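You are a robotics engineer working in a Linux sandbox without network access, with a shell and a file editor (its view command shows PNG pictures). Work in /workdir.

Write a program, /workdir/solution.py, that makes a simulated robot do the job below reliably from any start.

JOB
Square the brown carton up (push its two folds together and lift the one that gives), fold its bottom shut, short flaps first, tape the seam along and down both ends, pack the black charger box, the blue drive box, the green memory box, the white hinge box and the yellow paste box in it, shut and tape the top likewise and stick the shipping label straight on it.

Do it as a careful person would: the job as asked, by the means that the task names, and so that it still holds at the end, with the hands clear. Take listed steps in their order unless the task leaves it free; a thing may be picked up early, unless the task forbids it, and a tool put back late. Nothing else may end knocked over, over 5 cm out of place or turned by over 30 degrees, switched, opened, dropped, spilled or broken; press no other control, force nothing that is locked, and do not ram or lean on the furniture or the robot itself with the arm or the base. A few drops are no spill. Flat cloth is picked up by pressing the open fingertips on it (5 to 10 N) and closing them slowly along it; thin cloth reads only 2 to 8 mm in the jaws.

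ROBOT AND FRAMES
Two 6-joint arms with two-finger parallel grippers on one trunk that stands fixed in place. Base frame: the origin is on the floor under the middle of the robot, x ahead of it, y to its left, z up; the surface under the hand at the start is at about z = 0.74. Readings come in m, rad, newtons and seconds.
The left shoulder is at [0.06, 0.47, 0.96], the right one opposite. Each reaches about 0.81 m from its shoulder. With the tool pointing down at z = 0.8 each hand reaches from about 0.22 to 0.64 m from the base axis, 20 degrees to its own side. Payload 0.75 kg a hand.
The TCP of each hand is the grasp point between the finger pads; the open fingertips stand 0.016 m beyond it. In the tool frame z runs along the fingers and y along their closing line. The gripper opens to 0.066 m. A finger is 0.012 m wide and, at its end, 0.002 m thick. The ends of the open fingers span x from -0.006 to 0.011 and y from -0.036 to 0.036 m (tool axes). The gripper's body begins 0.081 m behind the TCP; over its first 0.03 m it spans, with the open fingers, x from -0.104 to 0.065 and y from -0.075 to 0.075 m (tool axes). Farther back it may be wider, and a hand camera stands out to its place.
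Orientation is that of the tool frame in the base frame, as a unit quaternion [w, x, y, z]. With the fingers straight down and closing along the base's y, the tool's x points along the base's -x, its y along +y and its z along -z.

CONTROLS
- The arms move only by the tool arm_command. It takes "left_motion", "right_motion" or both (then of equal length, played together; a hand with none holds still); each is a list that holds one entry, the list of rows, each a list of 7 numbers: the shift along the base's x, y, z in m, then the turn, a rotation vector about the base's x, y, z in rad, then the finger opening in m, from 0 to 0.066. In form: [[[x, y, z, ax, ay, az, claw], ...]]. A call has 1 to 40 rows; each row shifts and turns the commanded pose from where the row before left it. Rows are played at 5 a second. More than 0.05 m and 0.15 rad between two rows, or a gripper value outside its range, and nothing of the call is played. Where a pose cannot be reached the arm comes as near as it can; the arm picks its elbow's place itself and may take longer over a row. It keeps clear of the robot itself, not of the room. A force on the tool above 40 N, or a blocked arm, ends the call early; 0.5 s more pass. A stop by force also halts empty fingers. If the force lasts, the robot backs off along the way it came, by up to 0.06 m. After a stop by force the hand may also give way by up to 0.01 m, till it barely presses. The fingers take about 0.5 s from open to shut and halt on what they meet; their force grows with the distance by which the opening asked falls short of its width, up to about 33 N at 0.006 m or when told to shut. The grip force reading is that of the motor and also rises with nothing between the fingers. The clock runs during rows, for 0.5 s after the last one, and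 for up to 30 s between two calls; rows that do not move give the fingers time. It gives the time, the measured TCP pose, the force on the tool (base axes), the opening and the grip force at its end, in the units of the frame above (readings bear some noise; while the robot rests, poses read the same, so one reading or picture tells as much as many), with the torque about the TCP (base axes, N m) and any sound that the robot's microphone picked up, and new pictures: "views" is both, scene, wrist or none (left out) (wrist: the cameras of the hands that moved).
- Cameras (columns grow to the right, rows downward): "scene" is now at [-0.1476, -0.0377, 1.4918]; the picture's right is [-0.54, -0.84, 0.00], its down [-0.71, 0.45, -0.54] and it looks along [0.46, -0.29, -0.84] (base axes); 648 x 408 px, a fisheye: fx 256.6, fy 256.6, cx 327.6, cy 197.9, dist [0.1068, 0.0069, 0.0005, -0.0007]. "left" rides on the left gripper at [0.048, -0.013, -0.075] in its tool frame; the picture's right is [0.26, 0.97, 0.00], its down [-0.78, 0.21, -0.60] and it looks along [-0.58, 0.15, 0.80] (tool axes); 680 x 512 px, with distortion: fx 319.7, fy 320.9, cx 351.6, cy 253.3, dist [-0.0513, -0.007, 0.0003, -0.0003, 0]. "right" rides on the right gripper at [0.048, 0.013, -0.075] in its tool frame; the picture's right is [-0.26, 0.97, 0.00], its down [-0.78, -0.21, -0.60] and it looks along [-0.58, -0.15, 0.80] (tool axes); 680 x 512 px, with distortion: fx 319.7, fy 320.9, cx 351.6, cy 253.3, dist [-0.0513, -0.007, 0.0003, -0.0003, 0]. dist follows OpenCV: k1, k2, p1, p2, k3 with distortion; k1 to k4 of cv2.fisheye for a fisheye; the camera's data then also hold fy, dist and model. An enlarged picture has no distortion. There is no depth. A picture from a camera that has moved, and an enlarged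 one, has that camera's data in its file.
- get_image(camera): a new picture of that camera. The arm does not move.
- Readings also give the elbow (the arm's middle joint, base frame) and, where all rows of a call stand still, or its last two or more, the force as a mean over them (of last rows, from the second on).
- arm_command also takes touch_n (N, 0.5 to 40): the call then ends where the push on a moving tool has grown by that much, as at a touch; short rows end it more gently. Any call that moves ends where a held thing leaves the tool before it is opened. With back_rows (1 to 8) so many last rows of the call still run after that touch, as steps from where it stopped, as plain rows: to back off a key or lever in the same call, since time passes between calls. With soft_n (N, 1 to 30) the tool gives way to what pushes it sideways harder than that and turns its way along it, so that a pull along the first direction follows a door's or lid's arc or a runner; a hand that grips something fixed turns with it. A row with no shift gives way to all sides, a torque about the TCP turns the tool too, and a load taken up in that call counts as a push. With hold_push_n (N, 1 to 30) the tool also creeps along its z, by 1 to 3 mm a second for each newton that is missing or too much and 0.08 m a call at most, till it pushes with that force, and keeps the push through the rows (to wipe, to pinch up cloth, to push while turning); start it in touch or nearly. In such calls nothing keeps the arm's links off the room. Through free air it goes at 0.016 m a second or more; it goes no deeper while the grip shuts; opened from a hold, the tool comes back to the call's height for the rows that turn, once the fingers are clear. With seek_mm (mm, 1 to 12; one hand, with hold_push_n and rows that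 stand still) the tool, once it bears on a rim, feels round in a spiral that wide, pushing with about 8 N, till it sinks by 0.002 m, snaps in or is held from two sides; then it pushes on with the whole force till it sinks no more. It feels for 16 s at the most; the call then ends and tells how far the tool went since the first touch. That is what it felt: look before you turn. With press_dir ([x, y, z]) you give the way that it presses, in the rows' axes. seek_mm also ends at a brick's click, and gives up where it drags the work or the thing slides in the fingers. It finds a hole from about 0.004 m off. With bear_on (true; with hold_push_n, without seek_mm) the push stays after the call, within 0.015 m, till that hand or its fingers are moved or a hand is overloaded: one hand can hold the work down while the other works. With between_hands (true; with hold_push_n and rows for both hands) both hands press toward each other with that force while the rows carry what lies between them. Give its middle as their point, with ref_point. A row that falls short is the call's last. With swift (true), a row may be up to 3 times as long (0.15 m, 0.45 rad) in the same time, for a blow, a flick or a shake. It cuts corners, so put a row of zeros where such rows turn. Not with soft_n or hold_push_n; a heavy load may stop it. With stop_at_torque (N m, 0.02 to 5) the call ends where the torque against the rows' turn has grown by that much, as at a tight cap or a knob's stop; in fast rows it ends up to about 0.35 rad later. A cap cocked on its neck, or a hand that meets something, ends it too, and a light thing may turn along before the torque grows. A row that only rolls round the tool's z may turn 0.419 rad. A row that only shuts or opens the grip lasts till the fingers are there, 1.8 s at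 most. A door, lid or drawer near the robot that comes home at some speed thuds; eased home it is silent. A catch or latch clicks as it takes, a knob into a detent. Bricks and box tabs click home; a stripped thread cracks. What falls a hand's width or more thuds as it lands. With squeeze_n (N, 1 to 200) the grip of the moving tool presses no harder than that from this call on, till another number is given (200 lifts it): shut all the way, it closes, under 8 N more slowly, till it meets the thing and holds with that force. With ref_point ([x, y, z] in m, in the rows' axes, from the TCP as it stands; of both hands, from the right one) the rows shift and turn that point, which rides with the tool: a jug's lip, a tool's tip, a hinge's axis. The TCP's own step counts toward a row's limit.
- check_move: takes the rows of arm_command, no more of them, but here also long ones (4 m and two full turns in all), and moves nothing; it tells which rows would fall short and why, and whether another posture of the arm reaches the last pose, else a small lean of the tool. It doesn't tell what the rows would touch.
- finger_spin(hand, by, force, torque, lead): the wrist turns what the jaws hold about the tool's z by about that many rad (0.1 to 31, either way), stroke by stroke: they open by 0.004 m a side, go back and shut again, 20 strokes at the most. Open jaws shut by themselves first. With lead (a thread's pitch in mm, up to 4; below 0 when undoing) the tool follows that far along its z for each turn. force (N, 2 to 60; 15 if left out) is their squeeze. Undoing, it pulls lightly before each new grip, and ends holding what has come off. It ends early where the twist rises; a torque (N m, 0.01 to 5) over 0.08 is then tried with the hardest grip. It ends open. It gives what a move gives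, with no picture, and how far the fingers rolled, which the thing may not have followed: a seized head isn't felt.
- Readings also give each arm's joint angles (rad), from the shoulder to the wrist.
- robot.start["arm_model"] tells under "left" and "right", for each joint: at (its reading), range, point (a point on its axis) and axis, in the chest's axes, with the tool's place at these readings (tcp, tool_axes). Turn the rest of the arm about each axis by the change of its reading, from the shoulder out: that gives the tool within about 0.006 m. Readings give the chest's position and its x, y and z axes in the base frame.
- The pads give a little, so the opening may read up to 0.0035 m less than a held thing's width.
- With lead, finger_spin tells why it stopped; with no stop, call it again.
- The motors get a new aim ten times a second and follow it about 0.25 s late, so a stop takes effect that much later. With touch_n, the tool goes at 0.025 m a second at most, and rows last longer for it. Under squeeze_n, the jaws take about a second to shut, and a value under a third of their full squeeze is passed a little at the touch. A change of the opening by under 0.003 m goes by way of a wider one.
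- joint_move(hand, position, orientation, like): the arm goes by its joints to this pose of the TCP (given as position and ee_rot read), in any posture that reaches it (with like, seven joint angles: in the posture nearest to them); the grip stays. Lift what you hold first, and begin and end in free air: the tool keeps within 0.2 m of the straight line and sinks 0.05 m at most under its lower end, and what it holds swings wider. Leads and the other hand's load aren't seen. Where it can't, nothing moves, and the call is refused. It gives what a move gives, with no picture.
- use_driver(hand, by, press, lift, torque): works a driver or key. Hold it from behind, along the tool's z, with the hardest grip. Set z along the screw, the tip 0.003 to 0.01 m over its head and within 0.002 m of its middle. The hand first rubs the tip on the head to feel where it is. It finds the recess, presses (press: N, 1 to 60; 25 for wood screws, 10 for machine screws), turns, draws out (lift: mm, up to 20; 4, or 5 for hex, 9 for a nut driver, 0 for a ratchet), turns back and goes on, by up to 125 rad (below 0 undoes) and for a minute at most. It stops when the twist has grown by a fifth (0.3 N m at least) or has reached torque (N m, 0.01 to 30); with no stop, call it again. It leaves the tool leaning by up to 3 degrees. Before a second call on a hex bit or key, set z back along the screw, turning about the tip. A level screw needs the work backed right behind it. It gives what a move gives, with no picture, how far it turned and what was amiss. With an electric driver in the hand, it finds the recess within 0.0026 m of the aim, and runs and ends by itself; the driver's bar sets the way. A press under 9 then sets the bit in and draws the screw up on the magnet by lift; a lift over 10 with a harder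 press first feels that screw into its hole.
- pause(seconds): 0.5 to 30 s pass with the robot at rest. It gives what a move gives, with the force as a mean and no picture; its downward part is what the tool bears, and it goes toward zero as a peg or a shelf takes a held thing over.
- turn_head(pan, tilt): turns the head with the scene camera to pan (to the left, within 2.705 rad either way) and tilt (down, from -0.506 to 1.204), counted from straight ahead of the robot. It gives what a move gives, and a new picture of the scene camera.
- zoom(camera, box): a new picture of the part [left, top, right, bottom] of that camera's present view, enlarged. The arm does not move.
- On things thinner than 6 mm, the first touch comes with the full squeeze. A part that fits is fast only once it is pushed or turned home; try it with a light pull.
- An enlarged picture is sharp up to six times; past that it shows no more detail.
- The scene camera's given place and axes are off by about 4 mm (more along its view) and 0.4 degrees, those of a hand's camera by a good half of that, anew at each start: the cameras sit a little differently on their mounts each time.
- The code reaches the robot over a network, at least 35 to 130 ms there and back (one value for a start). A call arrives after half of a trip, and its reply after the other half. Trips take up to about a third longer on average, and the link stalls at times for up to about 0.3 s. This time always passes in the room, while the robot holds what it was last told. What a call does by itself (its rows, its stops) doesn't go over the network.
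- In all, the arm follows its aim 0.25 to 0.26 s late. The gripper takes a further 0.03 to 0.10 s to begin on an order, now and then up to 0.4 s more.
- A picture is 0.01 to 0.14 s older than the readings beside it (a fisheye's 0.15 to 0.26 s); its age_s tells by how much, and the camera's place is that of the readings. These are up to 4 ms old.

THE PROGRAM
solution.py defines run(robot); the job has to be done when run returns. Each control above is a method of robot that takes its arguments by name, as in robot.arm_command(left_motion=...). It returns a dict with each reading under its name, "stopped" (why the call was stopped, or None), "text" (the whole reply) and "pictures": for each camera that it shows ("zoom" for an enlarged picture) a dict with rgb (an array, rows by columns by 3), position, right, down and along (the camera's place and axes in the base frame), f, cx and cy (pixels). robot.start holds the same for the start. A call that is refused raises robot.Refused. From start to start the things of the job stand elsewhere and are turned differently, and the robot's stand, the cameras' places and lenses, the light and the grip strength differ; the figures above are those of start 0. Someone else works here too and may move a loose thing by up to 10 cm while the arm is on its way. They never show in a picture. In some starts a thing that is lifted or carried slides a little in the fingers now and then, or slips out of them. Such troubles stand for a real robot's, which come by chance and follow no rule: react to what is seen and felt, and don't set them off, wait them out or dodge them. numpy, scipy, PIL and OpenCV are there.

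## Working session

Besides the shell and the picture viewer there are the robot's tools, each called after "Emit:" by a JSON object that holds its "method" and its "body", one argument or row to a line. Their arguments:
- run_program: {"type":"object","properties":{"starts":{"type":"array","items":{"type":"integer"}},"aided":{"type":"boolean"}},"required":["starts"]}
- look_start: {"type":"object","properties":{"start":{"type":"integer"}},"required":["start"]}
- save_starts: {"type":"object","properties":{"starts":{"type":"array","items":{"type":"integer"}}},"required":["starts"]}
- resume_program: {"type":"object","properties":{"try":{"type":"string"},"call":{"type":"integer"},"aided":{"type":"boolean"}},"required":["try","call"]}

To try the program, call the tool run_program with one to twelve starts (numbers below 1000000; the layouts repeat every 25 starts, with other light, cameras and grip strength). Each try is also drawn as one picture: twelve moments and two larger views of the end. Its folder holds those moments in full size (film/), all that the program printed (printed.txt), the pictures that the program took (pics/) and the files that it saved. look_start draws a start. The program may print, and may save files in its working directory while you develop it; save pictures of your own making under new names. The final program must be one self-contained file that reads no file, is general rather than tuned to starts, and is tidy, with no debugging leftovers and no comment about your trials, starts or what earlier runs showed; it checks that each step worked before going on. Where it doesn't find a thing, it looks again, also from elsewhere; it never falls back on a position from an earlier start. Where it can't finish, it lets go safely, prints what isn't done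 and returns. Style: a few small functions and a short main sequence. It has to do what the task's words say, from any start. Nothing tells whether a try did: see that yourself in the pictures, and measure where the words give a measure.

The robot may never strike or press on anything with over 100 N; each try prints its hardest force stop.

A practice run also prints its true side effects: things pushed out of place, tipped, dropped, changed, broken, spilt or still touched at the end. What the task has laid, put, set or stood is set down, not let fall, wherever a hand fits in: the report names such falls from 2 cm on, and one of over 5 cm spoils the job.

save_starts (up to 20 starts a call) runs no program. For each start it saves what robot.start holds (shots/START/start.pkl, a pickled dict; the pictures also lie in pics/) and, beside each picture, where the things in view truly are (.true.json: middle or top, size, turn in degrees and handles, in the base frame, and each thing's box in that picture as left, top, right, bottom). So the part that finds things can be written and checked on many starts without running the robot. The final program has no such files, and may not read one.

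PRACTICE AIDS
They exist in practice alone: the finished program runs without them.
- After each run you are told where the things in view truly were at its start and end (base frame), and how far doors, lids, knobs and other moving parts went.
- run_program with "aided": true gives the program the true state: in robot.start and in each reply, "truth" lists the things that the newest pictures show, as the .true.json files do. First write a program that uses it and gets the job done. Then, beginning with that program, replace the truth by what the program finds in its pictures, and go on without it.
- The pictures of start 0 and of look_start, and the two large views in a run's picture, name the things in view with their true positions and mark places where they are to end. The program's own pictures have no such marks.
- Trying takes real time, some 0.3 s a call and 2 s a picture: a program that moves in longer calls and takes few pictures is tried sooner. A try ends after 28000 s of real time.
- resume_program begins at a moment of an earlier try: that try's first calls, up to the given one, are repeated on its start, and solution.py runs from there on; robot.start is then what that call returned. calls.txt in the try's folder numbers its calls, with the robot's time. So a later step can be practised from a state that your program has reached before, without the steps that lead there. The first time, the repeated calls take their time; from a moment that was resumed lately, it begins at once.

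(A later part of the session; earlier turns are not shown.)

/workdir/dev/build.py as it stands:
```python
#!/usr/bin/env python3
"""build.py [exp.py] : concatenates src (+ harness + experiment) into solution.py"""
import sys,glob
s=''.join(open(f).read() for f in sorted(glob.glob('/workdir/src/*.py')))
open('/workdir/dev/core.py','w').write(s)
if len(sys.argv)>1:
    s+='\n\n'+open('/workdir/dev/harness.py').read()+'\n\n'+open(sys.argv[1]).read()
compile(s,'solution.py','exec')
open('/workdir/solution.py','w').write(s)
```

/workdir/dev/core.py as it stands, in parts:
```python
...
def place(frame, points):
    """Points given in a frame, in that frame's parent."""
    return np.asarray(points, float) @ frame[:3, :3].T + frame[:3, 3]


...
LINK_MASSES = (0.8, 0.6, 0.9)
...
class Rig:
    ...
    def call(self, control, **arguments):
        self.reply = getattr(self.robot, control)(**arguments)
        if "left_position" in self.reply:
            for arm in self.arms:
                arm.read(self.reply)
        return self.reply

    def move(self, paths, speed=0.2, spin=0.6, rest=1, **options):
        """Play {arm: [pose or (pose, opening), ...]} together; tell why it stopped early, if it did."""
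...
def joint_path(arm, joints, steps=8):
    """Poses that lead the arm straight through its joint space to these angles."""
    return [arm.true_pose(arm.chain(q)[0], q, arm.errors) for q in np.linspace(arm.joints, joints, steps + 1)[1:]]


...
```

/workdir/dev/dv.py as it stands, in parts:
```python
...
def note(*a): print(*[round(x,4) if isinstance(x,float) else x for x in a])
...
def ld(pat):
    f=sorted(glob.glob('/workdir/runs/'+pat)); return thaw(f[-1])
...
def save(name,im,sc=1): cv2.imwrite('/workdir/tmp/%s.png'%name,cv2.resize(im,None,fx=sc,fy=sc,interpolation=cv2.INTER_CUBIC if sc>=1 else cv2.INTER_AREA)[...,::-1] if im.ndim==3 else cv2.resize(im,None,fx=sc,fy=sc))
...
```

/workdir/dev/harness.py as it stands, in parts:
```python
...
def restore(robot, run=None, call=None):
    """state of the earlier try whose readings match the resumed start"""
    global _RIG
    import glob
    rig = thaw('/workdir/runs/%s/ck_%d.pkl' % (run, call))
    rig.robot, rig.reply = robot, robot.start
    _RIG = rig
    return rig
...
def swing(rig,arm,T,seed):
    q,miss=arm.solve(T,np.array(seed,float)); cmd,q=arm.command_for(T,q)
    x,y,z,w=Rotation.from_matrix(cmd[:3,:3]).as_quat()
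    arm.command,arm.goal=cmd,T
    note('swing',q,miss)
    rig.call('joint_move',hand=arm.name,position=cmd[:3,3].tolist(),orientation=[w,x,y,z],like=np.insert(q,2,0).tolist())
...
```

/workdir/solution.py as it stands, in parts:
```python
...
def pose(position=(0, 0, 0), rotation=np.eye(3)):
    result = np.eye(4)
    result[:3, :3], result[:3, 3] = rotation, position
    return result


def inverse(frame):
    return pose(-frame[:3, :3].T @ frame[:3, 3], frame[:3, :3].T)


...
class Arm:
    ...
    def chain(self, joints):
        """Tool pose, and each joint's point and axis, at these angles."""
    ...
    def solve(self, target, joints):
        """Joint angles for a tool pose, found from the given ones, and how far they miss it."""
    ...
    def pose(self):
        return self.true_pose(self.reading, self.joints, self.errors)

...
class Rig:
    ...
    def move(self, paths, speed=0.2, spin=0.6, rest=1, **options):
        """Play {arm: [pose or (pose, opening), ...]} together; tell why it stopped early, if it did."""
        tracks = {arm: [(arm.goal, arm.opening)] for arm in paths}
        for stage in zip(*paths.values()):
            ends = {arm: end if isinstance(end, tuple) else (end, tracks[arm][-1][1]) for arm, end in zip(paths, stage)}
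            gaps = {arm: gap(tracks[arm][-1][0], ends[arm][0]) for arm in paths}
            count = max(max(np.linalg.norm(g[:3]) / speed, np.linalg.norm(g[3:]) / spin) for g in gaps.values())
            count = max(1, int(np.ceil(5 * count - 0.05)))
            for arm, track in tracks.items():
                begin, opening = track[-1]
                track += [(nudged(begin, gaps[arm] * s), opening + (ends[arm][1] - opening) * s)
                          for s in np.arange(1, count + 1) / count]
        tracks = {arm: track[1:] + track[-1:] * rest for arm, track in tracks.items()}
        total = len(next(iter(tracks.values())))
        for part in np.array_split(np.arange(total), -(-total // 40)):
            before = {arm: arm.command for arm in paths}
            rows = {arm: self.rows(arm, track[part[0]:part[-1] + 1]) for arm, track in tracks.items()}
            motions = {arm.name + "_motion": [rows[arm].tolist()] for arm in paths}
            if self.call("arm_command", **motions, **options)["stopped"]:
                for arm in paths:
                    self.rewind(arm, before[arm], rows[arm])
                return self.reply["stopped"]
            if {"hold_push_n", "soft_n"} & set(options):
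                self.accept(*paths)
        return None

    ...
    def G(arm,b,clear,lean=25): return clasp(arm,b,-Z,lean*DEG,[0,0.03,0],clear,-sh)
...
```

View /workdir/tmp/a.png

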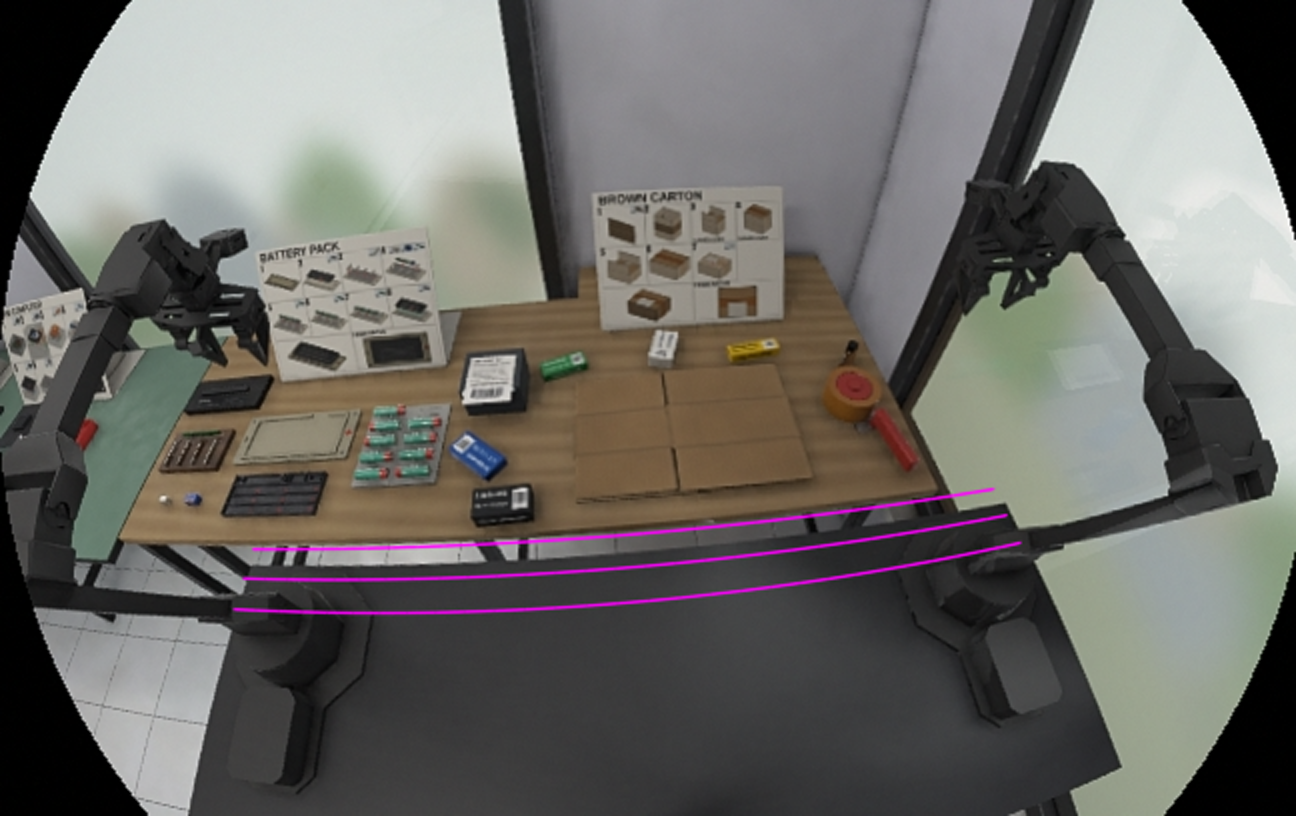

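```bash
cd /workdir
cat > tmp/fitk.py <<'E'
import sys; sys.path.insert(0,'dev')
from dv import *
rig=ld('007_start19/ck_43.pkl'); A={'left':rig.left,'right':rig.right}
D=[]
for f in sorted(glob.glob('runs/*/raw.pkl')):
    if '024' in f: continue
    with open(f,'rb') as h:
        while 1:
            try: r=pickle.load(h)
            except EOFError: break
            for c,n,cmd,rd,q,F,T,st,k in r:
                if st or 'hold_push_n' in k or 'touch_n' in k: continue
                a=A[n]; tool,pts,ax=a.chain(q)
                J=np.vstack([np.cross(ax,tool[:3,3]-pts).T,ax.T])
                qc,m=a.solve(tool@inverse(rd)@cmd,q)
                D.append((int(f[5:8]),n=='left',qc-q,J.T@np.r_[F,T],q))
dq=np.array([d[2] for d in D]); tau=np.array([d[3] for d in D]); print(len(D))
im=np.full((600,1500,3),255,np.uint8)
for j in range(6):
    s=np.abs(dq[:,j]).max(); t=np.abs(tau[:,j]).max()
    for d in D: cv2.circle(im,(int(250+j%3*500+240*d[2][j]/s),int(150+j//3*300-140*d[3][j]/t)),2,(255,0,0) if d[1] else (0,0,255),-1)
    p=np.polyfit(dq[:,j],tau[:,j],1); print(j,s,t,p,np.std(np.polyval(p,dq[:,j])-tau[:,j]))
    cv2.putText(im,'%d dq %.3f tau %.2f'%(j,s,t),(j%3*500+10,j//3*300+20),0,0.5,(0,0,0))
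    cv2.line(im,(j%3*500,150+j//3*300),(j%3*500+490,150+j//3*300),(0,0,0)); cv2.line(im,(j%3*500+250,j//3*300),(j%3*500+250,j//3*300+290),(0,0,0))
save('a',im)
E
python3 tmp/fitk.py; for r in 010 011 012; do echo "== $r"; sed -n '/^def run/,$p' runs/${r}_start19/solution.py; done; grep -v CHECK runs/011_start19/log.txt | cut -c1-250 | tail -20
```

```text
214
0 0.4491131596257567 9.630941582343983 [-19.613  -0.257] 1.3711884278145758
1 0.5917474892448842 10.746821271657089 [-19.126  -0.783] 2.2997852054065935
2 1.3647547116072904 8.717911704219413 [ 0.903 -0.064] 1.5863996681139174
3 0.19391910441919313 3.683509328810635 [-11.284  -0.337] 0.5626850403704792
4 0.7353191717830112 2.716582517819295 [-1.132  0.273] 0.773147366077855
5 0.044891497223722765 0.8984972208102411 [-1.443 -0.02 ] 0.17008854623958222
== 010
def run(robot):
    rig=restore(robot,'007_start19',43); L,R=rig.arms
    c=np.array([0.46,-0.025,TABLE]); ALL=block([0.45,-0.1,0.82],[0.14,0.24,0.08])
    aL=aim([0.0,-0.4,-1],-X); aR=aim([0,0.4,-1],-X)
    def tip(p,ax): return pose(np.array(p)-TIP*ax[:,2],ax)
    l0=c+[0,0.135,0.0]; r0=c+[0,-0.318,0.0]
    rig.move({L:[tip(l0+0.15*Z,aL),tip(l0+0.02*Z,aL)],R:[tip(r0+0.15*Z,aR),tip(r0+0.02*Z,aR)]},rest=3)
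    for arm,p,ax in((L,l0,aL),(R,r0,aR)):
        rig.move({arm:[tip(p-0.015*Z,ax)]},speed=0.02,touch_n=4)
    rig.move({L:[shifted(L.goal,-0.02*Y)],R:[shifted(R.goal,0.02*Y)]},speed=0.03)
    checkpoint(rig,'touch')
    for k in range(4):
        rig.move({L:[shifted(L.goal,-0.01*Y)],R:[shifted(R.goal,0.01*Y)]},speed=0.02,rest=2)
        snap(rig,'p%d'%k,ALL)
        checkpoint(rig)
    for k in range(2):
        rig.move({R:[shifted(R.goal,0.025*Z)]},speed=0.03)
        snap(rig,'l%d'%k,ALL)
        checkpoint(rig)
== 011
def run(robot):
    rig=restore(robot,'010_start19',47); L,R=rig.arms
    ALL=block([0.45,-0.1,0.82],[0.14,0.24,0.08])
    wzoom(rig,R,'R',R.pose[:3,3]+[0.01,0.01,-0.01],130)
    wzoom(rig,L,'L',L.pose[:3,3]+[0.01,-0.01,-0.01],130)
    snap(rig,'lf',block([0.39,0.085,0.75],[0.025]*3))
    snap(rig,'rf',block([0.39,-0.32,0.75],[0.025]*3))
    snap(rig,'mid',block([0.34,-0.11,0.75],[0.03]*3))
    home={a:a.pose[:3,3]+0.001*Z for a in rig.arms}
    def push(dy,dz=0):
        home[R]=home[R]+dz*Z
        rig.move({a:[shifted(a.goal,(home[a]-a.pose[:3,3])*[1,0,1]-a.side*dy*Y)] for a in rig.arms},speed=0.03,rest=2)
    for k in range(4): push(0.011)
    push(0.005,0.01); push(0.005,0.02); 
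    snap(rig,'p',ALL); checkpoint(rig)
== 012
def run(robot):
    rig=restore(robot,'007_start19',43); L,R=rig.arms
    c=np.array([0.46,-0.025,TABLE]); ALL=block([0.45,-0.1,0.82],[0.14,0.24,0.08])
    aL=aim([1,0,-1],Z); aR=aim([0,0.7,-1],Z)
    l0=c+[-0.155,-0.04,0]; r0=c+[0,-0.315,0]
    TL,TR=tip(l0+0.1*Z,aL),tip(r0+0.1*Z,aR)
    for arm,T in((L,TL),(R,TR)):
        note(arm.solve(T,np.array([0.7,0.3,1.7,0,1.0,0.0])))
    rig.move({L:[(TL,0),tip(l0+0.015*Z,aL)],R:[(TR,0),tip(r0+0.015*Z,aR)]},rest=3)
    for arm,p,ax in((L,l0,aL),(R,r0,aR)):
        rig.move({arm:[tip(p-0.015*Z,ax)]},speed=0.02,touch_n=3)
    zl=L.pose[2,3]
    def settle(arm,T):
        for k in range(3):
            rig.move({arm:[nudged(arm.goal,gap(arm.pose,T))]},rest=2)
    T=tip(l0,aL); T[2,3]=zl+0.0055
    settle(L,T)
    rig.move({L:[shifted(L.goal,0.027*X)]},speed=0.02,rest=2)
    snap(rig,'in',block(l0+[0.02,0,0.02],[0.04]*3))
    checkpoint(rig,'in')
    rig.grip(L,0.025)
    snap(rig,'spread',ALL)
    rig.grip(L,0.0)
    snap(rig,'shut',ALL)
    rig.move({L:[shifted(L.goal,-0.012*Z)]},speed=0.02)
    rig.move({R:[shifted(R.goal,0.025*Y)]},speed=0.02)
    T0=R.goal
    for a0,a1 in((0,15),(15,40)):
        rig.move({R:[shifted(T0,0.18*np.array([0,1-np.cos(a*DEG),np.sin(a*DEG)])) for a in np.linspace(a0,a1,6)[1:]]},speed=0.05)
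        snap(rig,'a%d'%a1,ALL)
        checkpoint(rig)
[52] snap lf ([0.461, -0.027, 0.742], -90.0, 0, [0.24, 0.101, 0.004]) {'rw': 2, 'lw': 2, 'bw': 178, 'rtf': 0, 'ltf': 0, 'rbf': 0, 'lbf': 0}
[53] snap rf ([0.461, -0.027, 0.742], -90.0, 0, [0.24, 0.101, 0.004]) {'rw': 2, 'lw': 2, 'bw': 178, 'rtf': 0, 'ltf': 0, 'rbf': 0, 'lbf': 0}
[54] snap mid ([0.461, -0.027, 0.742], -90.0, 0, [0.24, 0.101, 0.004]) {'rw': 2, 'lw': 2, 'bw': 178, 'rtf': 0, 'ltf': 0, 'rbf': 0, 'lbf': 0}
[55] t86  L p[0.467 0.1   0.758] e[ 7 15  4] r2.4 F[-7 10  7] w65.8 q[0.6 0.8 1.4 0.5 0.8 2. ] R p[ 0.459 -0.341  0.756] e[  0 -23  -1] r1.3 F[-4 -8  1] w66.1 q[ 0.1  0.6  1.9  0.7  0.7 -1.8] 
[56] t87  L p[0.471 0.099 0.758] e[16 25  3] r3.1 F[-6 14  7] w65.8 q[0.6 0.8 1.4 0.4 0.8 2. ] R p[ 0.461 -0.341  0.755] e[  4 -34  -3] r1.8 F[ -3 -14   5] w65.5 q[ 0.1  0.6  1.9  0.7  0.7 -1.8] 
[57] t89  L p[0.472 0.096 0.76 ] e[25 33  4] r3.8 F[-3 15  8] w65.7 q[0.6 0.8 1.3 0.4 0.8 2.1] R p[ 0.462 -0.339  0.756] e[  9 -43  -4] r2.6 F[  0 -17   3] w65.8 q[ 0.1  0.6  1.9  0.7  0.7 -1.8] 
[58] t90  L p[0.472 0.096 0.76 ] e[35 44  5] r4.6 F[-5 21 14] w65.8 q[0.6 0.8 1.3 0.4 0.8 2.1] R p[ 0.462 -0.339  0.756] e[ 14 -54  -5] r3.2 F[  1 -22   3] w65.8 q[ 0.1  0.6  1.9  0.7  0.7 -1.8] 
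[59] t92  L p[0.472 0.096 0.76 ] e[44 49  6] r5.0 F[ 4 18 15] w65.6 q[0.6 0.8 1.4 0.4 0.7 2.1] R p[ 0.457 -0.339  0.761] e[ 14 -59 -11] r3.5 F[  5 -22  -4] w66.1 q[ 0.1  0.6  1.9  0.6  0.7 -1.7] 
[60] t94  L p[0.472 0.097 0.76 ] e[53 55  8] r5.7 F[ 4 21 16] w65.5 q[0.6 0.8 1.4 0.4 0.7 2.1] R p[ 0.456 -0.337  0.785] e[ 13 -62 -13] r4.3 F[  3 -24   0] w66.2 q[ 0.1  0.5  1.9  0.6  0.7 -1.7] 
[61] snap p ([0.467, -0.027, 0.75], -92.0, 4, [0.24, 0.101, 0.004]) {'lw': 2, 'rw': 2, 'bw': 178, 'ltf': 0, 'rtf': 0, 'rbf': 0, 'lbf': 0}
```

View /workdir/tmp/a.png

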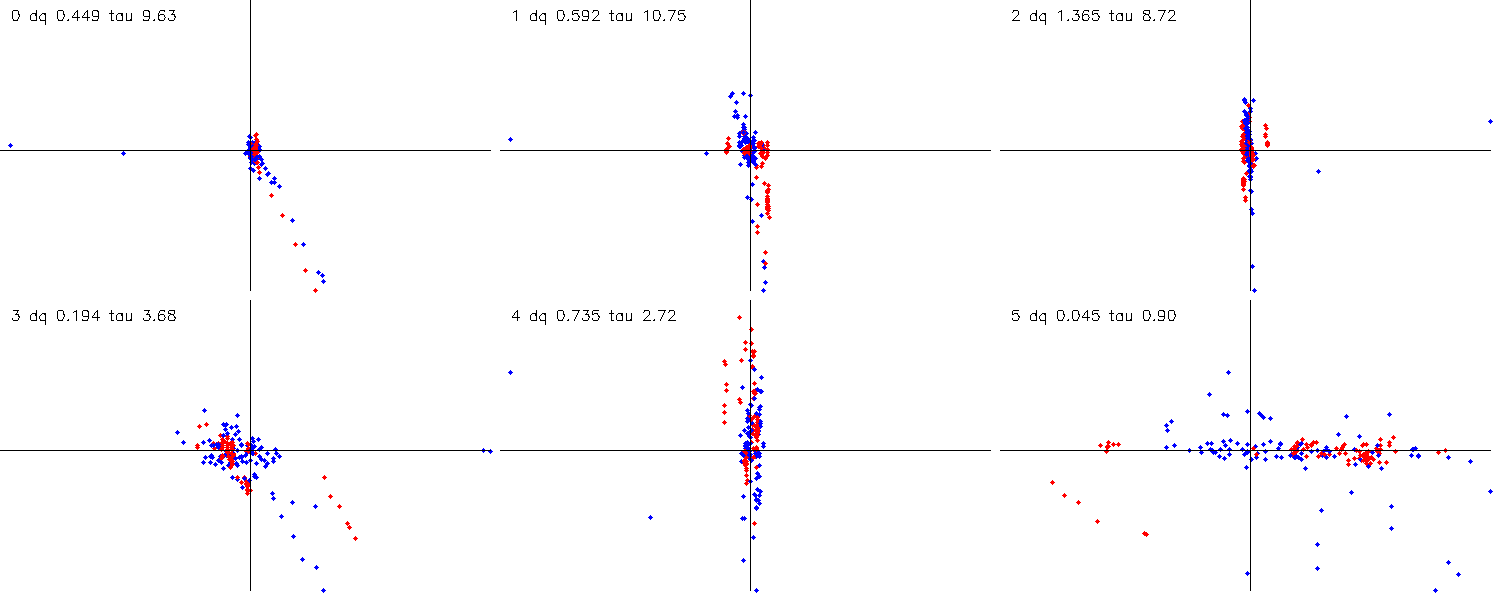

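```bash
cd /workdir; sed -i 's/D.append((int/if np.abs(qc-q)[[1,2,4]].max()<0.12: D.append((int/' tmp/fitk.py; python3 tmp/fitk.py
```

```text
212
0 0.13802092151207065 9.630941582343983 [-69.263   0.473] 0.5520901402033688
1 0.05824202247955834 10.746821271657089 [-59.205  -0.392] 1.9347787964584928
2 0.0984260365677187 8.717911704219413 [ 0.063 -0.068] 1.5890916811790299
3 0.08538807774090335 3.683509328810635 [-21.061  -0.437] 0.46500489083557367
4 0.0777799621329538 2.716582517819295 [-3.786  0.292] 0.7624532087809908
5 0.044891497223722765 0.8984972208102411 [-1.422 -0.021] 0.17080945409012618
```

View /workdir/tmp/a.png

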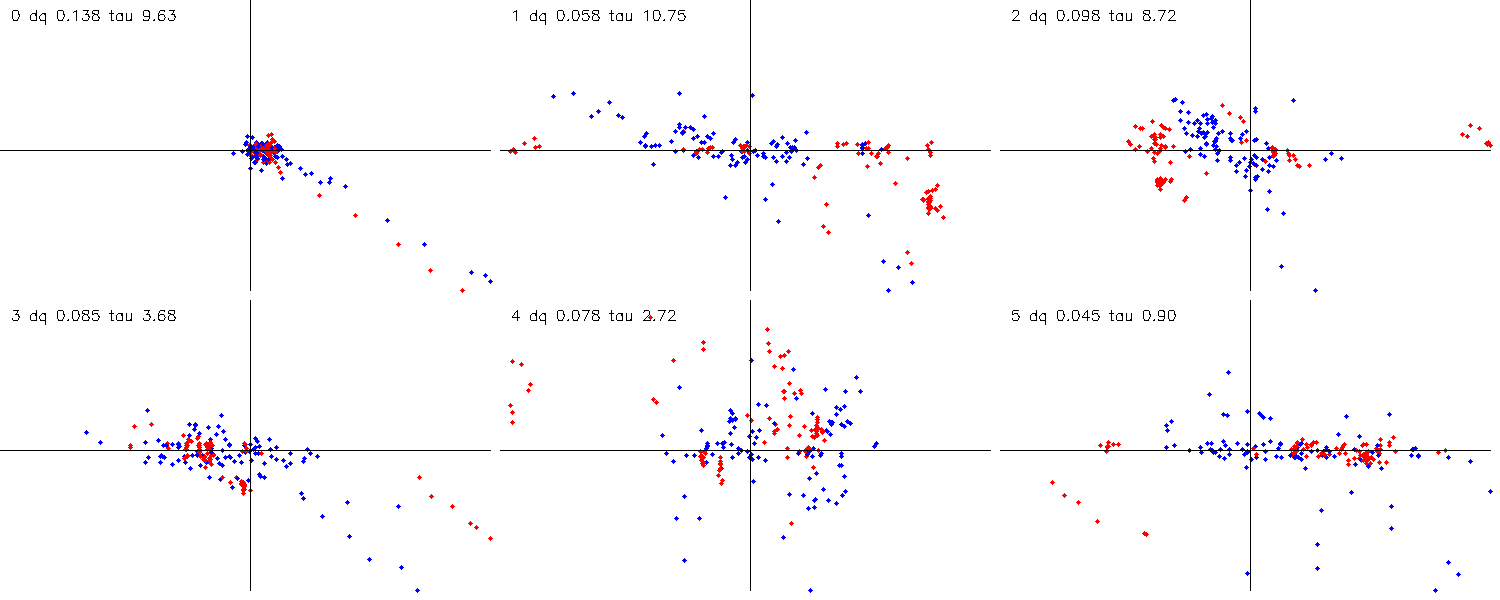

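```bash
cd /workdir; cat > dev/e.py <<'E'
def run(robot):
    rig=restore(robot,'007_start19',43); L,R=rig.arms
    for A in rig.arms:
        q=np.array([0.3,-0.2,1.7,0,1.2,0]); q[0]*=-A.side
        swing(rig,A,A.chain(q)[0],q)
    note(list(rig.reply)); note(rig.reply['text'])
    r=rig.call('check_move',left_motion=[[[0.3,0,0,0,0,0,0.05],[0.3,0,0,0,0,0,0.05]]]); note(list(r)); note(r['text'])
    rng=np.random.default_rng(1); Q={A:A.joints for A in rig.arms}
    for k in range(50):
        for A in rig.arms:
            while True:
                q=Q[A]+rng.normal(size=6)*(0.35 if k%2==0 else 0.02)*np.array([1,1,1,2,1,2]); T,pts,_=A.chain(q); p=T[:3,3]
                if (np.abs(q-[0,0.2,1.6,0,0.9,0])<[1,0.9,0.9,1.6,0.65,1.8]).all() and 0.25<p[0]<0.55 and 0.12<p[1]*A.side<0.45 and 0.92<p[2]<1.15 and pts[4][2]>0.97 and 0.12<pts[4][1]*A.side<0.45 and pts[4][0]<0.58: break
            Q[A]=q
        rig.move({A:joint_path(A,Q[A],4 if k%2==0 else 1) for A in rig.arms},rest=3)
E
python3 dev/build.py dev/e.py; python3 - <<'E'
import sys; sys.path.insert(0,'/workdir/dev')
from dv import *
rig=ld('007_start19/ck_43.pkl')
for A in rig.arms:
    q=np.array([0.3,-0.2,1.7,0,1.2,0]); print(A.chain(q)[0][:3,3], A.axes, A.points)
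E
```

```text
[0.426 0.357 1.107] [[ 0.     0.    -1.   ]
 [ 0.665  0.746  0.   ]
 [ 0.665  0.746  0.   ]
 [-0.74   0.659  0.132]
 [ 0.665  0.747 -0.001]
 [ 0.016 -0.012  1.   ]] [[0.06  0.47  0.912]
 [0.06  0.47  0.96 ]
 [0.152 0.388 1.24 ]
 [0.3   0.256 1.213]
 [0.374 0.19  1.2  ]
 [0.372 0.191 1.095]]
[ 0.426 -0.357  1.106] [[ 0.     0.     1.   ]
 [-0.78   0.626  0.   ]
 [-0.78   0.626  0.   ]
 [ 0.626  0.78  -0.022]
 [-0.78   0.626  0.002]
 [-0.016 -0.016 -1.   ]] [[ 0.06  -0.47   0.912]
 [ 0.06  -0.47   0.96 ]
 [ 0.138 -0.373  1.239]
 [ 0.263 -0.217  1.235]
 [ 0.326 -0.139  1.232]
 [ 0.324 -0.14   1.128]]
```

```bash
cd /workdir; sed -i 's/; q\[0\]\*=-A.side//' dev/e.py; python3 dev/build.py dev/e.py
```

```text
(no output)
```

Emit:
{"method": "resume_program", "body": {
  "try": "007_start19",
  "call": 43
}}

```text
start 19: the program ran to its end; ended at 196 s after 53 calls; force stops 0; side effects: none; picture: runs/025_start19/film.png
truly, at the start (base frame, m): brown carton middle [0.46, -0.025, 0.742], turned -90.0 degrees; black charger box middle [0.313, 0.214, 0.758], turned -87.0 degrees; brown carton inside top [0.415, -0.025, 0.833], turned -90.0 degrees; blue drive box middle [0.425, 0.274, 0.751], turned 50.0 degrees; green memory box middle [0.642, 0.118, 0.749], turned -72.0 degrees; white hinge box middle [0.668, -0.095, 0.754], turned 164.0 degrees; yellow paste box middle [0.648, -0.287, 0.751], turned -82.0 degrees; shipping label middle [0.558, 0.25, 0.815], turned -90.0 degrees; brown carton back bottom flap middle [0.364, -0.205, 0.752], turned to 0.0 degrees (shut 90.0, open 0.0); label feeder middle [0.581, 0.25, 0.777], turned -90.0 degrees; brown carton back wall middle [0.46, -0.205, 0.752], turned to 178.0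 degrees (shut 90.0, open 0.0); brown carton front bottom flap middle [0.364, -0.025, 0.742], turned to 0.0 degrees (shut 90.0, open 0.0); brown carton left bottom flap middle [0.368, 0.005, 0.749], turned to 0.0 degrees (shut 90.0, open 0.0); lithium cell middle [0.396, 0.393, 0.755], turned 90.0 degrees; lithium cell middle [0.434, 0.393, 0.755], turned -90.0 degrees; brown carton left wall middle [0.46, 0.005, 0.749], turned to 2.0 degrees (shut 90.0, open 0.0)
truly, at the end (base frame, m): brown carton middle [0.46, -0.025, 0.742], turned -90.0 degrees; black charger box middle [0.313, 0.214, 0.758], turned -87.0 degrees; brown carton inside top [0.415, -0.025, 0.833], turned -90.0 degrees; blue drive box middle [0.425, 0.274, 0.751], turned 50.0 degrees; green memory box middle [0.642, 0.118, 0.749], turned -72.0 degrees; white hinge box middle [0.668, -0.095, 0.754], turned 164.0 degrees; yellow paste box middle [0.648, -0.287, 0.751], turned -82.0 degrees; shipping label middle [0.558, 0.25, 0.815], turned -90.0 degrees; brown carton back bottom flap middle [0.364, -0.205, 0.752], turned to 0.0 degrees (shut 90.0, open 0.0); brown carton back wall middle [0.46, -0.205, 0.752], turned to 178.0 degrees (shut 90.0, open 0.0); lithium cell middle [0.434, 0.393, 0.755], turned -90.0 degrees; lithium cell middle [0.472, 0.393, 0.755], turned -90.0 degrees; brown carton front bottom flap middle [0.364, -0.025, 0.742], turned to 0.0 degrees (shut 90.0, open 0.0); lithium cell middle [0.396, 0.393, 0.755], turned 90.0 degrees; label feeder middle [0.581, 0.25, 0.777], turned -90.0 degrees; lithium cell middle [0.51, 0.393, 0.755], turned -90.0 degrees
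truly, parts that move: brown carton back bottom flap turns from 90 (shut) to 0 (open) degrees: 0 at the start, 0 to 0 on the way, 0 at the end; brown carton back wall turns from 90 (shut) to 0 (open) degrees: 178 at the start, 178 to 178 on the way, 178 at the end; brown carton front bottom flap turns from 90 (shut) to 0 (open) degrees: 0 at the start, 0 to 0 on the way, 0 at the end; brown carton left bottom flap turns from 90 (shut) to 0 (open) degrees: 0 at the start, 0 to 0 on the way, 0 at the end; brown carton left wall turns from 90 (shut) to 0 (open) degrees: 2 at the start, 2 to 2 on the way, 2 at the end; brown carton back top flap turns from 90 (shut) to 0 (open) degrees: 0 at the start, 0 to 0 on the way, 0 at the end; brown carton front top flap turns from 90 (shut) to 0 (open) degrees: 0 at the start, 0 to 0 on the way, 0 at the end; brown carton left top flap turns from 90 (shut) to 0 (open) degrees: 0 at the start, 0 to 0 on the way, 0 at the end
```

```bash
cd /workdir; head -40 runs/025_start19/log.txt | cut -c1-400; sed -i "s/if '024' in f: continue/if '025' not in f: continue/" tmp/fitk.py; python3 tmp/fitk.py
```

```text
[43] swing [ 0.267 -0.214  1.709  0.071  1.187  0.026] 0.0
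[44] t73  L p[0.423 0.359 1.098] e[-4  3 -9] r1.8 F[-3  1 -3] w65.8 q[ 0.3 -0.2  1.7  0.1  1.2  0. ] R p[ 0.343 -0.51   1.116] e[ 2 -2  2] r1.1 F[3 0 3] w66.1 q[-0.1 -0.3  1.7  0.   1.6 -0.1] {'hand': 'left', 'position': [0.42530716608203256, 0.35637860088246454, 1.1099737265126164], 'orientation': [np.float64(0.22040968652525722), np.float64(0.1110564058421032), np.float64(0.966681289228763), np.
[44] swing [ 0.28  -0.209  1.699  0.08   1.18   0.051] 0.0
[45] t74  L p[0.423 0.359 1.098] e[-3  2 -9] r1.7 F[-3  1 -2] w65.8 q[ 0.3 -0.2  1.7  0.1  1.2  0. ] R p[ 0.423 -0.359  1.097] e[-3 -2 -9] r2.0 F[-3 -1 -2] w66.1 q[ 0.3 -0.2  1.7  0.1  1.2  0. ] {'hand': 'right', 'position': [0.42661309537099834, -0.3493903457060363, 1.112568289794867], 'orientation': [np.float64(0.2240611264002417), np.float64(-0.10414057738484295), np.float64(0.965886358991339),
[45] ['stopped', 'text', 't', 'left_position', 'left_ee_rot', 'left_force', 'left_wrist_torque', 'left_width', 'left_finger_force', 'left_joint angles', 'left_elbow', 'right_position', 'right_ee_rot', 'right_force', 'right_wrist_torque', 'right_width', 'right_finger_force', 'right_joint angles', 'right_elbow', 'chest position', 'chest axes', 'head pan, tilt', 'pictures']
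[45] t: 74.1
left_position: [0.4223, 0.3586, 1.1013]
left_ee_rot: [0.206, 0.111, 0.97, -0.065]
left_force: [-2.6, 0.8, -2.1]
left_wrist_torque: [0.1, 0.07, -0.01]
left_width: 0.0658
left_finger_force: 0.1
left_joint angles: [0.264, -0.209, 0.0, 1.724, 0.07, 1.196, 0.023]
left_elbow: [0.0546, 0.4715, 1.2655]
right_position: [0.4234, -0.3516, 1.1032]
right_ee_rot: [0.208, -0.105, 0.97, 0.073]
right_force: [-3.0, -1.0, -1.6]
right_wrist_torque: [-0.07, 0.05, 0.03]
right_width: 0.0661
right_finger_force: 0.0
right_joint angles: [0.278, -0.202, 0.0, 1.716, 0.077, 1.192, 0.049]
right_elbow: [0.0589, -0.4697, 1.263]
chest position: [-0.0001, -0.0001, 0.96]
chest axes: [[1.0, 0.0, 0.0], [0.0, 1.0, 0.0], [0.0, 0.0, 1.0]]
head pan, tilt: [-0.101, 0.85]
[46] ['stopped', 'text', 'left hand would fall short', 'pictures']
[46] left hand would fall short: row 1, 2 (row 1: the arm is stretched; short by 0.08 m and 0.0 rad; no clear posture reaches the last pose from here)
[47] t78  L p[0.419 0.391 0.979] e[-1 -1 -3] r0.8 F[ 0 -1  0] w65.8 q[0.1 0.  1.9 0.3 1.2 0.4] R p[ 0.402 -0.405  0.975] e[ 0 -1 -3] r0.6 F[1 0 1] w66.1 q[ 0.5  0.1  1.8 -0.5  1.4 -0.3] 
[48] t79  L p[0.418 0.389 0.975] e[ 0  2 -9] r1.9 F[5 0 0] w65.8 q[ 0.1 -0.   1.9  0.3  1.2  0.4] R p[ 0.407 -0.41   0.979] e[-4 -3 -7] r1.2 F[-3 -1 -1] w66.1 q[ 0.5  0.1  1.8 -0.5  1.4 -0.3] 
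[49] t83  L p[0.403 0.27  0.952] e[-3  5 -7] r1.1 F[-4  2 -1] w65.8 q[0.4 0.2 1.7 0.3 1.3 0.7] R p[ 0.522 -0.319  1.107] e[ -3   1 -13] r2.0 F[-5 -2 -2] w66.1 q[ 0.4  0.1  1.3 -0.3  1.2  0.3] 
[50] t84  L p[0.402 0.266 0.944] e[ 0  1 -3] r0.6 F[-1  0  1] w65.8 q[0.4 0.2 1.7 0.3 1.3 0.7] R p[ 0.519 -0.304  1.115] e[ -1  -2 -11] r1.8 F[-4 -2 -3] w66.1 q[ 0.5  0.1  1.3 -0.3  1.2  0.3] 
[51] t87  L p[0.499 0.171 1.051] e[ -2   6 -12] r1.8 F[-2  2 -1] w65.8 q[0.4 0.2 1.4 0.6 1.  1.1] R p[ 0.528 -0.155  1.029] e[ -2  -2 -11] r1.6 F[-5 -4 -1] w66.1 q[ 0.7  0.5  1.1 -0.3  1.2  1.1] 
[52] t89  L p[0.485 0.159 1.053] e[  1   2 -19] r2.3 F[ 2 -2 -1] w65.8 q[0.4 0.2 1.4 0.6 1.  1.1] R p[ 0.54  -0.16   1.026] e[ -3   2 -12] r1.9 F[-4 -3 -1] w66.1 q[ 0.7  0.5  1.  -0.4  1.2  1.2] 
[53] t92  L p[0.467 0.124 1.122] e[ -3  -2 -14] r1.8 F[ 0  1 -2] w65.8 q[0.4 0.2 1.4 1.1 1.1 0.8] R p[ 0.514 -0.271  0.994] e[  0   2 -17] r2.2 F[4 2 0] w66.1 q[ 0.5  0.4  1.2 -0.3  1.4  1.6] 
[54] t93  L p[0.479 0.127 1.112] e[ -4  -1 -11] r1.8 F[-5  2 -2] w65.8 q[0.4 0.2 1.4 1.  1.1 0.8] R p[ 0.521 -0.278  0.994] e[-2  2 -8] r1.1 F[0 1 1] w66.1 q[ 0.5  0.4  1.2 -0.3  1.4  1.6] 
[55] t96  L p[0.498 0.27  1.019] e[  1  -1 -14] r1.9 F[ 4 -1  0] w65.8 q[0.2 0.1 1.7 0.8 1.  1.3] R p[ 0.461 -0.409  0.943] e[ -1   3 -13] r1.7 F[ 3  1 -1] w66.1 q[ 0.3  0.3  1.7 -0.3  1.3  0.6] 
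[56] t97  L p[0.493 0.272 1.016] e[ -2   2 -13] r1.7 F[-1  0 -1] w65.8 q[0.2 0.1 1.7 0.8 1.  1.3] R p[ 0.457 -0.414  0.954] e[ -4   3 -15] r2.2 F[ 0  0 -2] w66.1 q[ 0.3  0.2  1.7 -0.3  1.3  0.6] 
[57] t100  L p[0.296 0.235 0.957] e[ 1  3 -5] r1.3 F[ 4 -2  1] w65.8 q[ 0.7 -0.2  2.1  0.2  0.9  1.6] R p[ 0.446 -0.252  1.019] e[ -1  -4 -17] r2.7 F[ 0  0 -2] w66.1 q[0.4 0.2 1.4 0.3 1.4 0.9] 
[58] t102  L p[0.296 0.236 0.959] e[ -3   4 -10] r1.9 F[ 0  0 -3] w65.8 q[ 0.7 -0.2  2.1  0.2  1.   1.6] R p[ 0.446 -0.243  1.017] e[ 2 -1 -8] r1.1 F[3 1 1] w66.1 q[0.4 0.2 1.4 0.3 1.4 0.9] 
[59] t104  L p[0.363 0.299 0.996] e[-2 -1 -8] r1.4 F[ 3 -2  2] w65.8 q[ 0.6 -0.3  2.2 -0.2  0.7  1.3] R p[ 0.402 -0.312  1.   ] e[ 1  0 -8] r1.6 F[4 2 1] w66.1 q[ 0.6 -0.1  2.  -0.4  1.   1.4] 
104
0 0.01981879135000167 1.0748163246098807 [-21.462  -0.005] 0.3580188760416502
1 0.03367514496897567 1.1028594960644789 [-14.433  -0.08 ] 0.4325600477941983
2 0.024344542762214427 1.9899991944492121 [-95.076  -0.841] 0.5375484965355383
3 0.019863434497990117 0.5063526693916877 [-3.752 -0.008] 0.18004330639993257
4 0.013256042494726783 1.340744064524809 [-8.414 -0.012] 0.612353777737423
5 0.016980641053612383 0.10476615180413665 [-4.374 -0.001] 0.03471585976716421
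```

View /workdir/tmp/a.png

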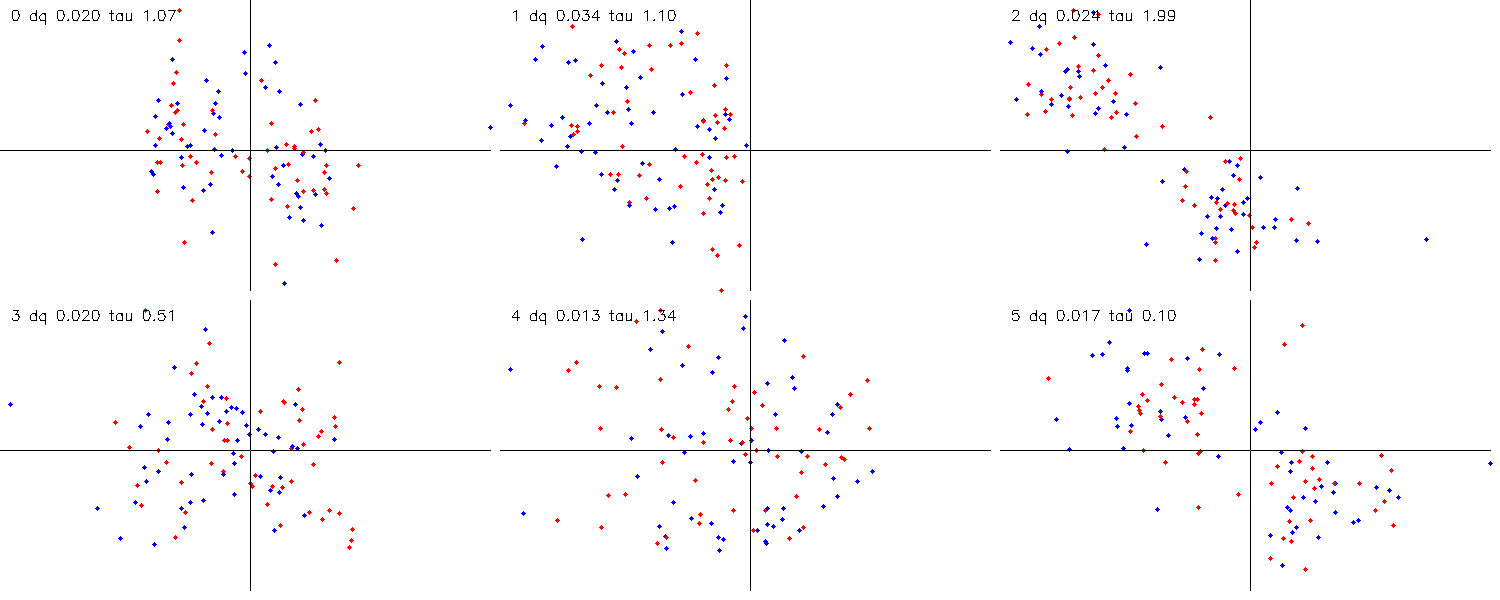

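```bash
cd /workdir; cat > tmp/fit2.py <<'E'
import sys; sys.path.insert(0,'dev')
from dv import *
rig=ld('007_start19/ck_43.pkl'); A={'left':rig.left,'right':rig.right}
def load(f):
    out=[]
    with open(f,'rb') as h:
        while 1:
            try: out+=pickle.load(h)
            except EOFError: return out
def grav(a,q):
    tool,points,axes=a.chain(q)
    centres=[points[1:3].mean(0),points[[2,4]].mean(0),place(tool,[-0.01,0,-0.11])]
    first=[1,2,5]
    return np.array([[-9.81*axes[j]@np.cross(c-points[j],Z)*(j<=f) for c,f in zip(centres,first)] for j in range(6)])
D=[]; last={}
for c,n,cmd,rd,q,F,T,st,k in load('runs/025_start19/raw.pkl'):
    a=A[n]; tool=a.chain(q)[0]
    qc,m=a.solve(tool@inverse(rd)@cmd,q)
    if n in last and c>46: D.append((n,q-qc,qc-last[n],grav(a,q),q))
    last[n]=q
e=np.array([d[1] for d in D]); dq=np.array([d[2] for d in D]); G=np.array([d[3] for d in D])
im=np.full((600,1500,3),255,np.uint8)
for j in range(6):
    big=np.abs(dq[:,j])>0.05
    g=G[:,j]@LINK_MASSES
    M=np.c_[np.sign(dq[:,j]),g,np.ones(len(e)),np.sign(dq[:,j])*np.abs(g)]
    for cols in ([0,1],[0,1,2],[0,1,2,3]):
        p=np.linalg.lstsq(M[big][:,cols],e[big,j],rcond=None)[0]; print(j,big.sum(),p*1000,np.std(M[big][:,cols]@p-e[big,j]).round(4),np.std(e[big,j]).round(4),g.min().round(1),g.max().round(1))
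    p=np.linalg.lstsq(M[big][:,:2],e[big,j],rcond=None)[0]
    r=e[:,j]-p[1]*g
    for d,x,y in zip(D,dq[:,j]+p[1]*g,r): cv2.circle(im,(int(250+j%3*500+240*np.tanh(x/0.1)),int(150+j//3*300-140*y/0.02)),2,(255,0,0) if d[0]=='left' else (0,0,255),-1)
    cv2.line(im,(j%3*500,150+j//3*300),(j%3*500+490,150+j//3*300),(0,0,0)); cv2.line(im,(j%3*500+250,j//3*300),(j%3*500+250,j//3*300+290),(0,0,0))
save('a',im)
E
python3 tmp/fit2.py
```

```text
0 42 [-4.591  0.   ] 0.0022 0.0051 0.0 0.0
0 42 [-4.591  0.     0.752] 0.0022 0.0051 0.0 0.0
0 42 [-4.591  0.     0.752  0.   ] 0.0022 0.0051 0.0 0.0
1 45 [-10.091   3.031] 0.003 0.01 2.2 7.6
1 45 [-10.003   2.791   1.19 ] 0.003 0.01 2.2 7.6
1 45 [-2.215  2.427  3.437 -1.644] 0.0024 0.01 2.2 7.6
2 44 [-8.782  2.707] 0.0033 0.0096 2.6 4.1
2 44 [-8.874  1.762  3.407] 0.0033 0.0096 2.6 4.1
2 44 [-6.425  1.905  2.828 -0.682] 0.0033 0.0096 2.6 4.1
3 53 [-2.069 10.747] 0.0029 0.0056 -0.6 0.6
3 53 [-2.009 11.669 -0.662] 0.0029 0.0056 -0.6 0.6
3 53 [-3.102 11.979 -0.656  3.455] 0.0029 0.0056 -0.6 0.6
4 43 [-1.272  7.822] 0.0034 0.0044 -0.5 0.5
4 43 [-1.354  7.323  0.55 ] 0.0034 0.0044 -0.5 0.5
4 43 [-1.998  7.819  0.523  2.889] 0.0034 0.0044 -0.5 0.5
5 62 [ -4.933 -26.941] 0.0035 0.0062 -0.1 0.1
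5 62 [ -4.965 -25.331   0.489] 0.0035 0.0062 -0.1 0.1
5 62 [ -5.26  -24.774   0.538   8.011] 0.0035 0.0062 -0.1 0.1
```

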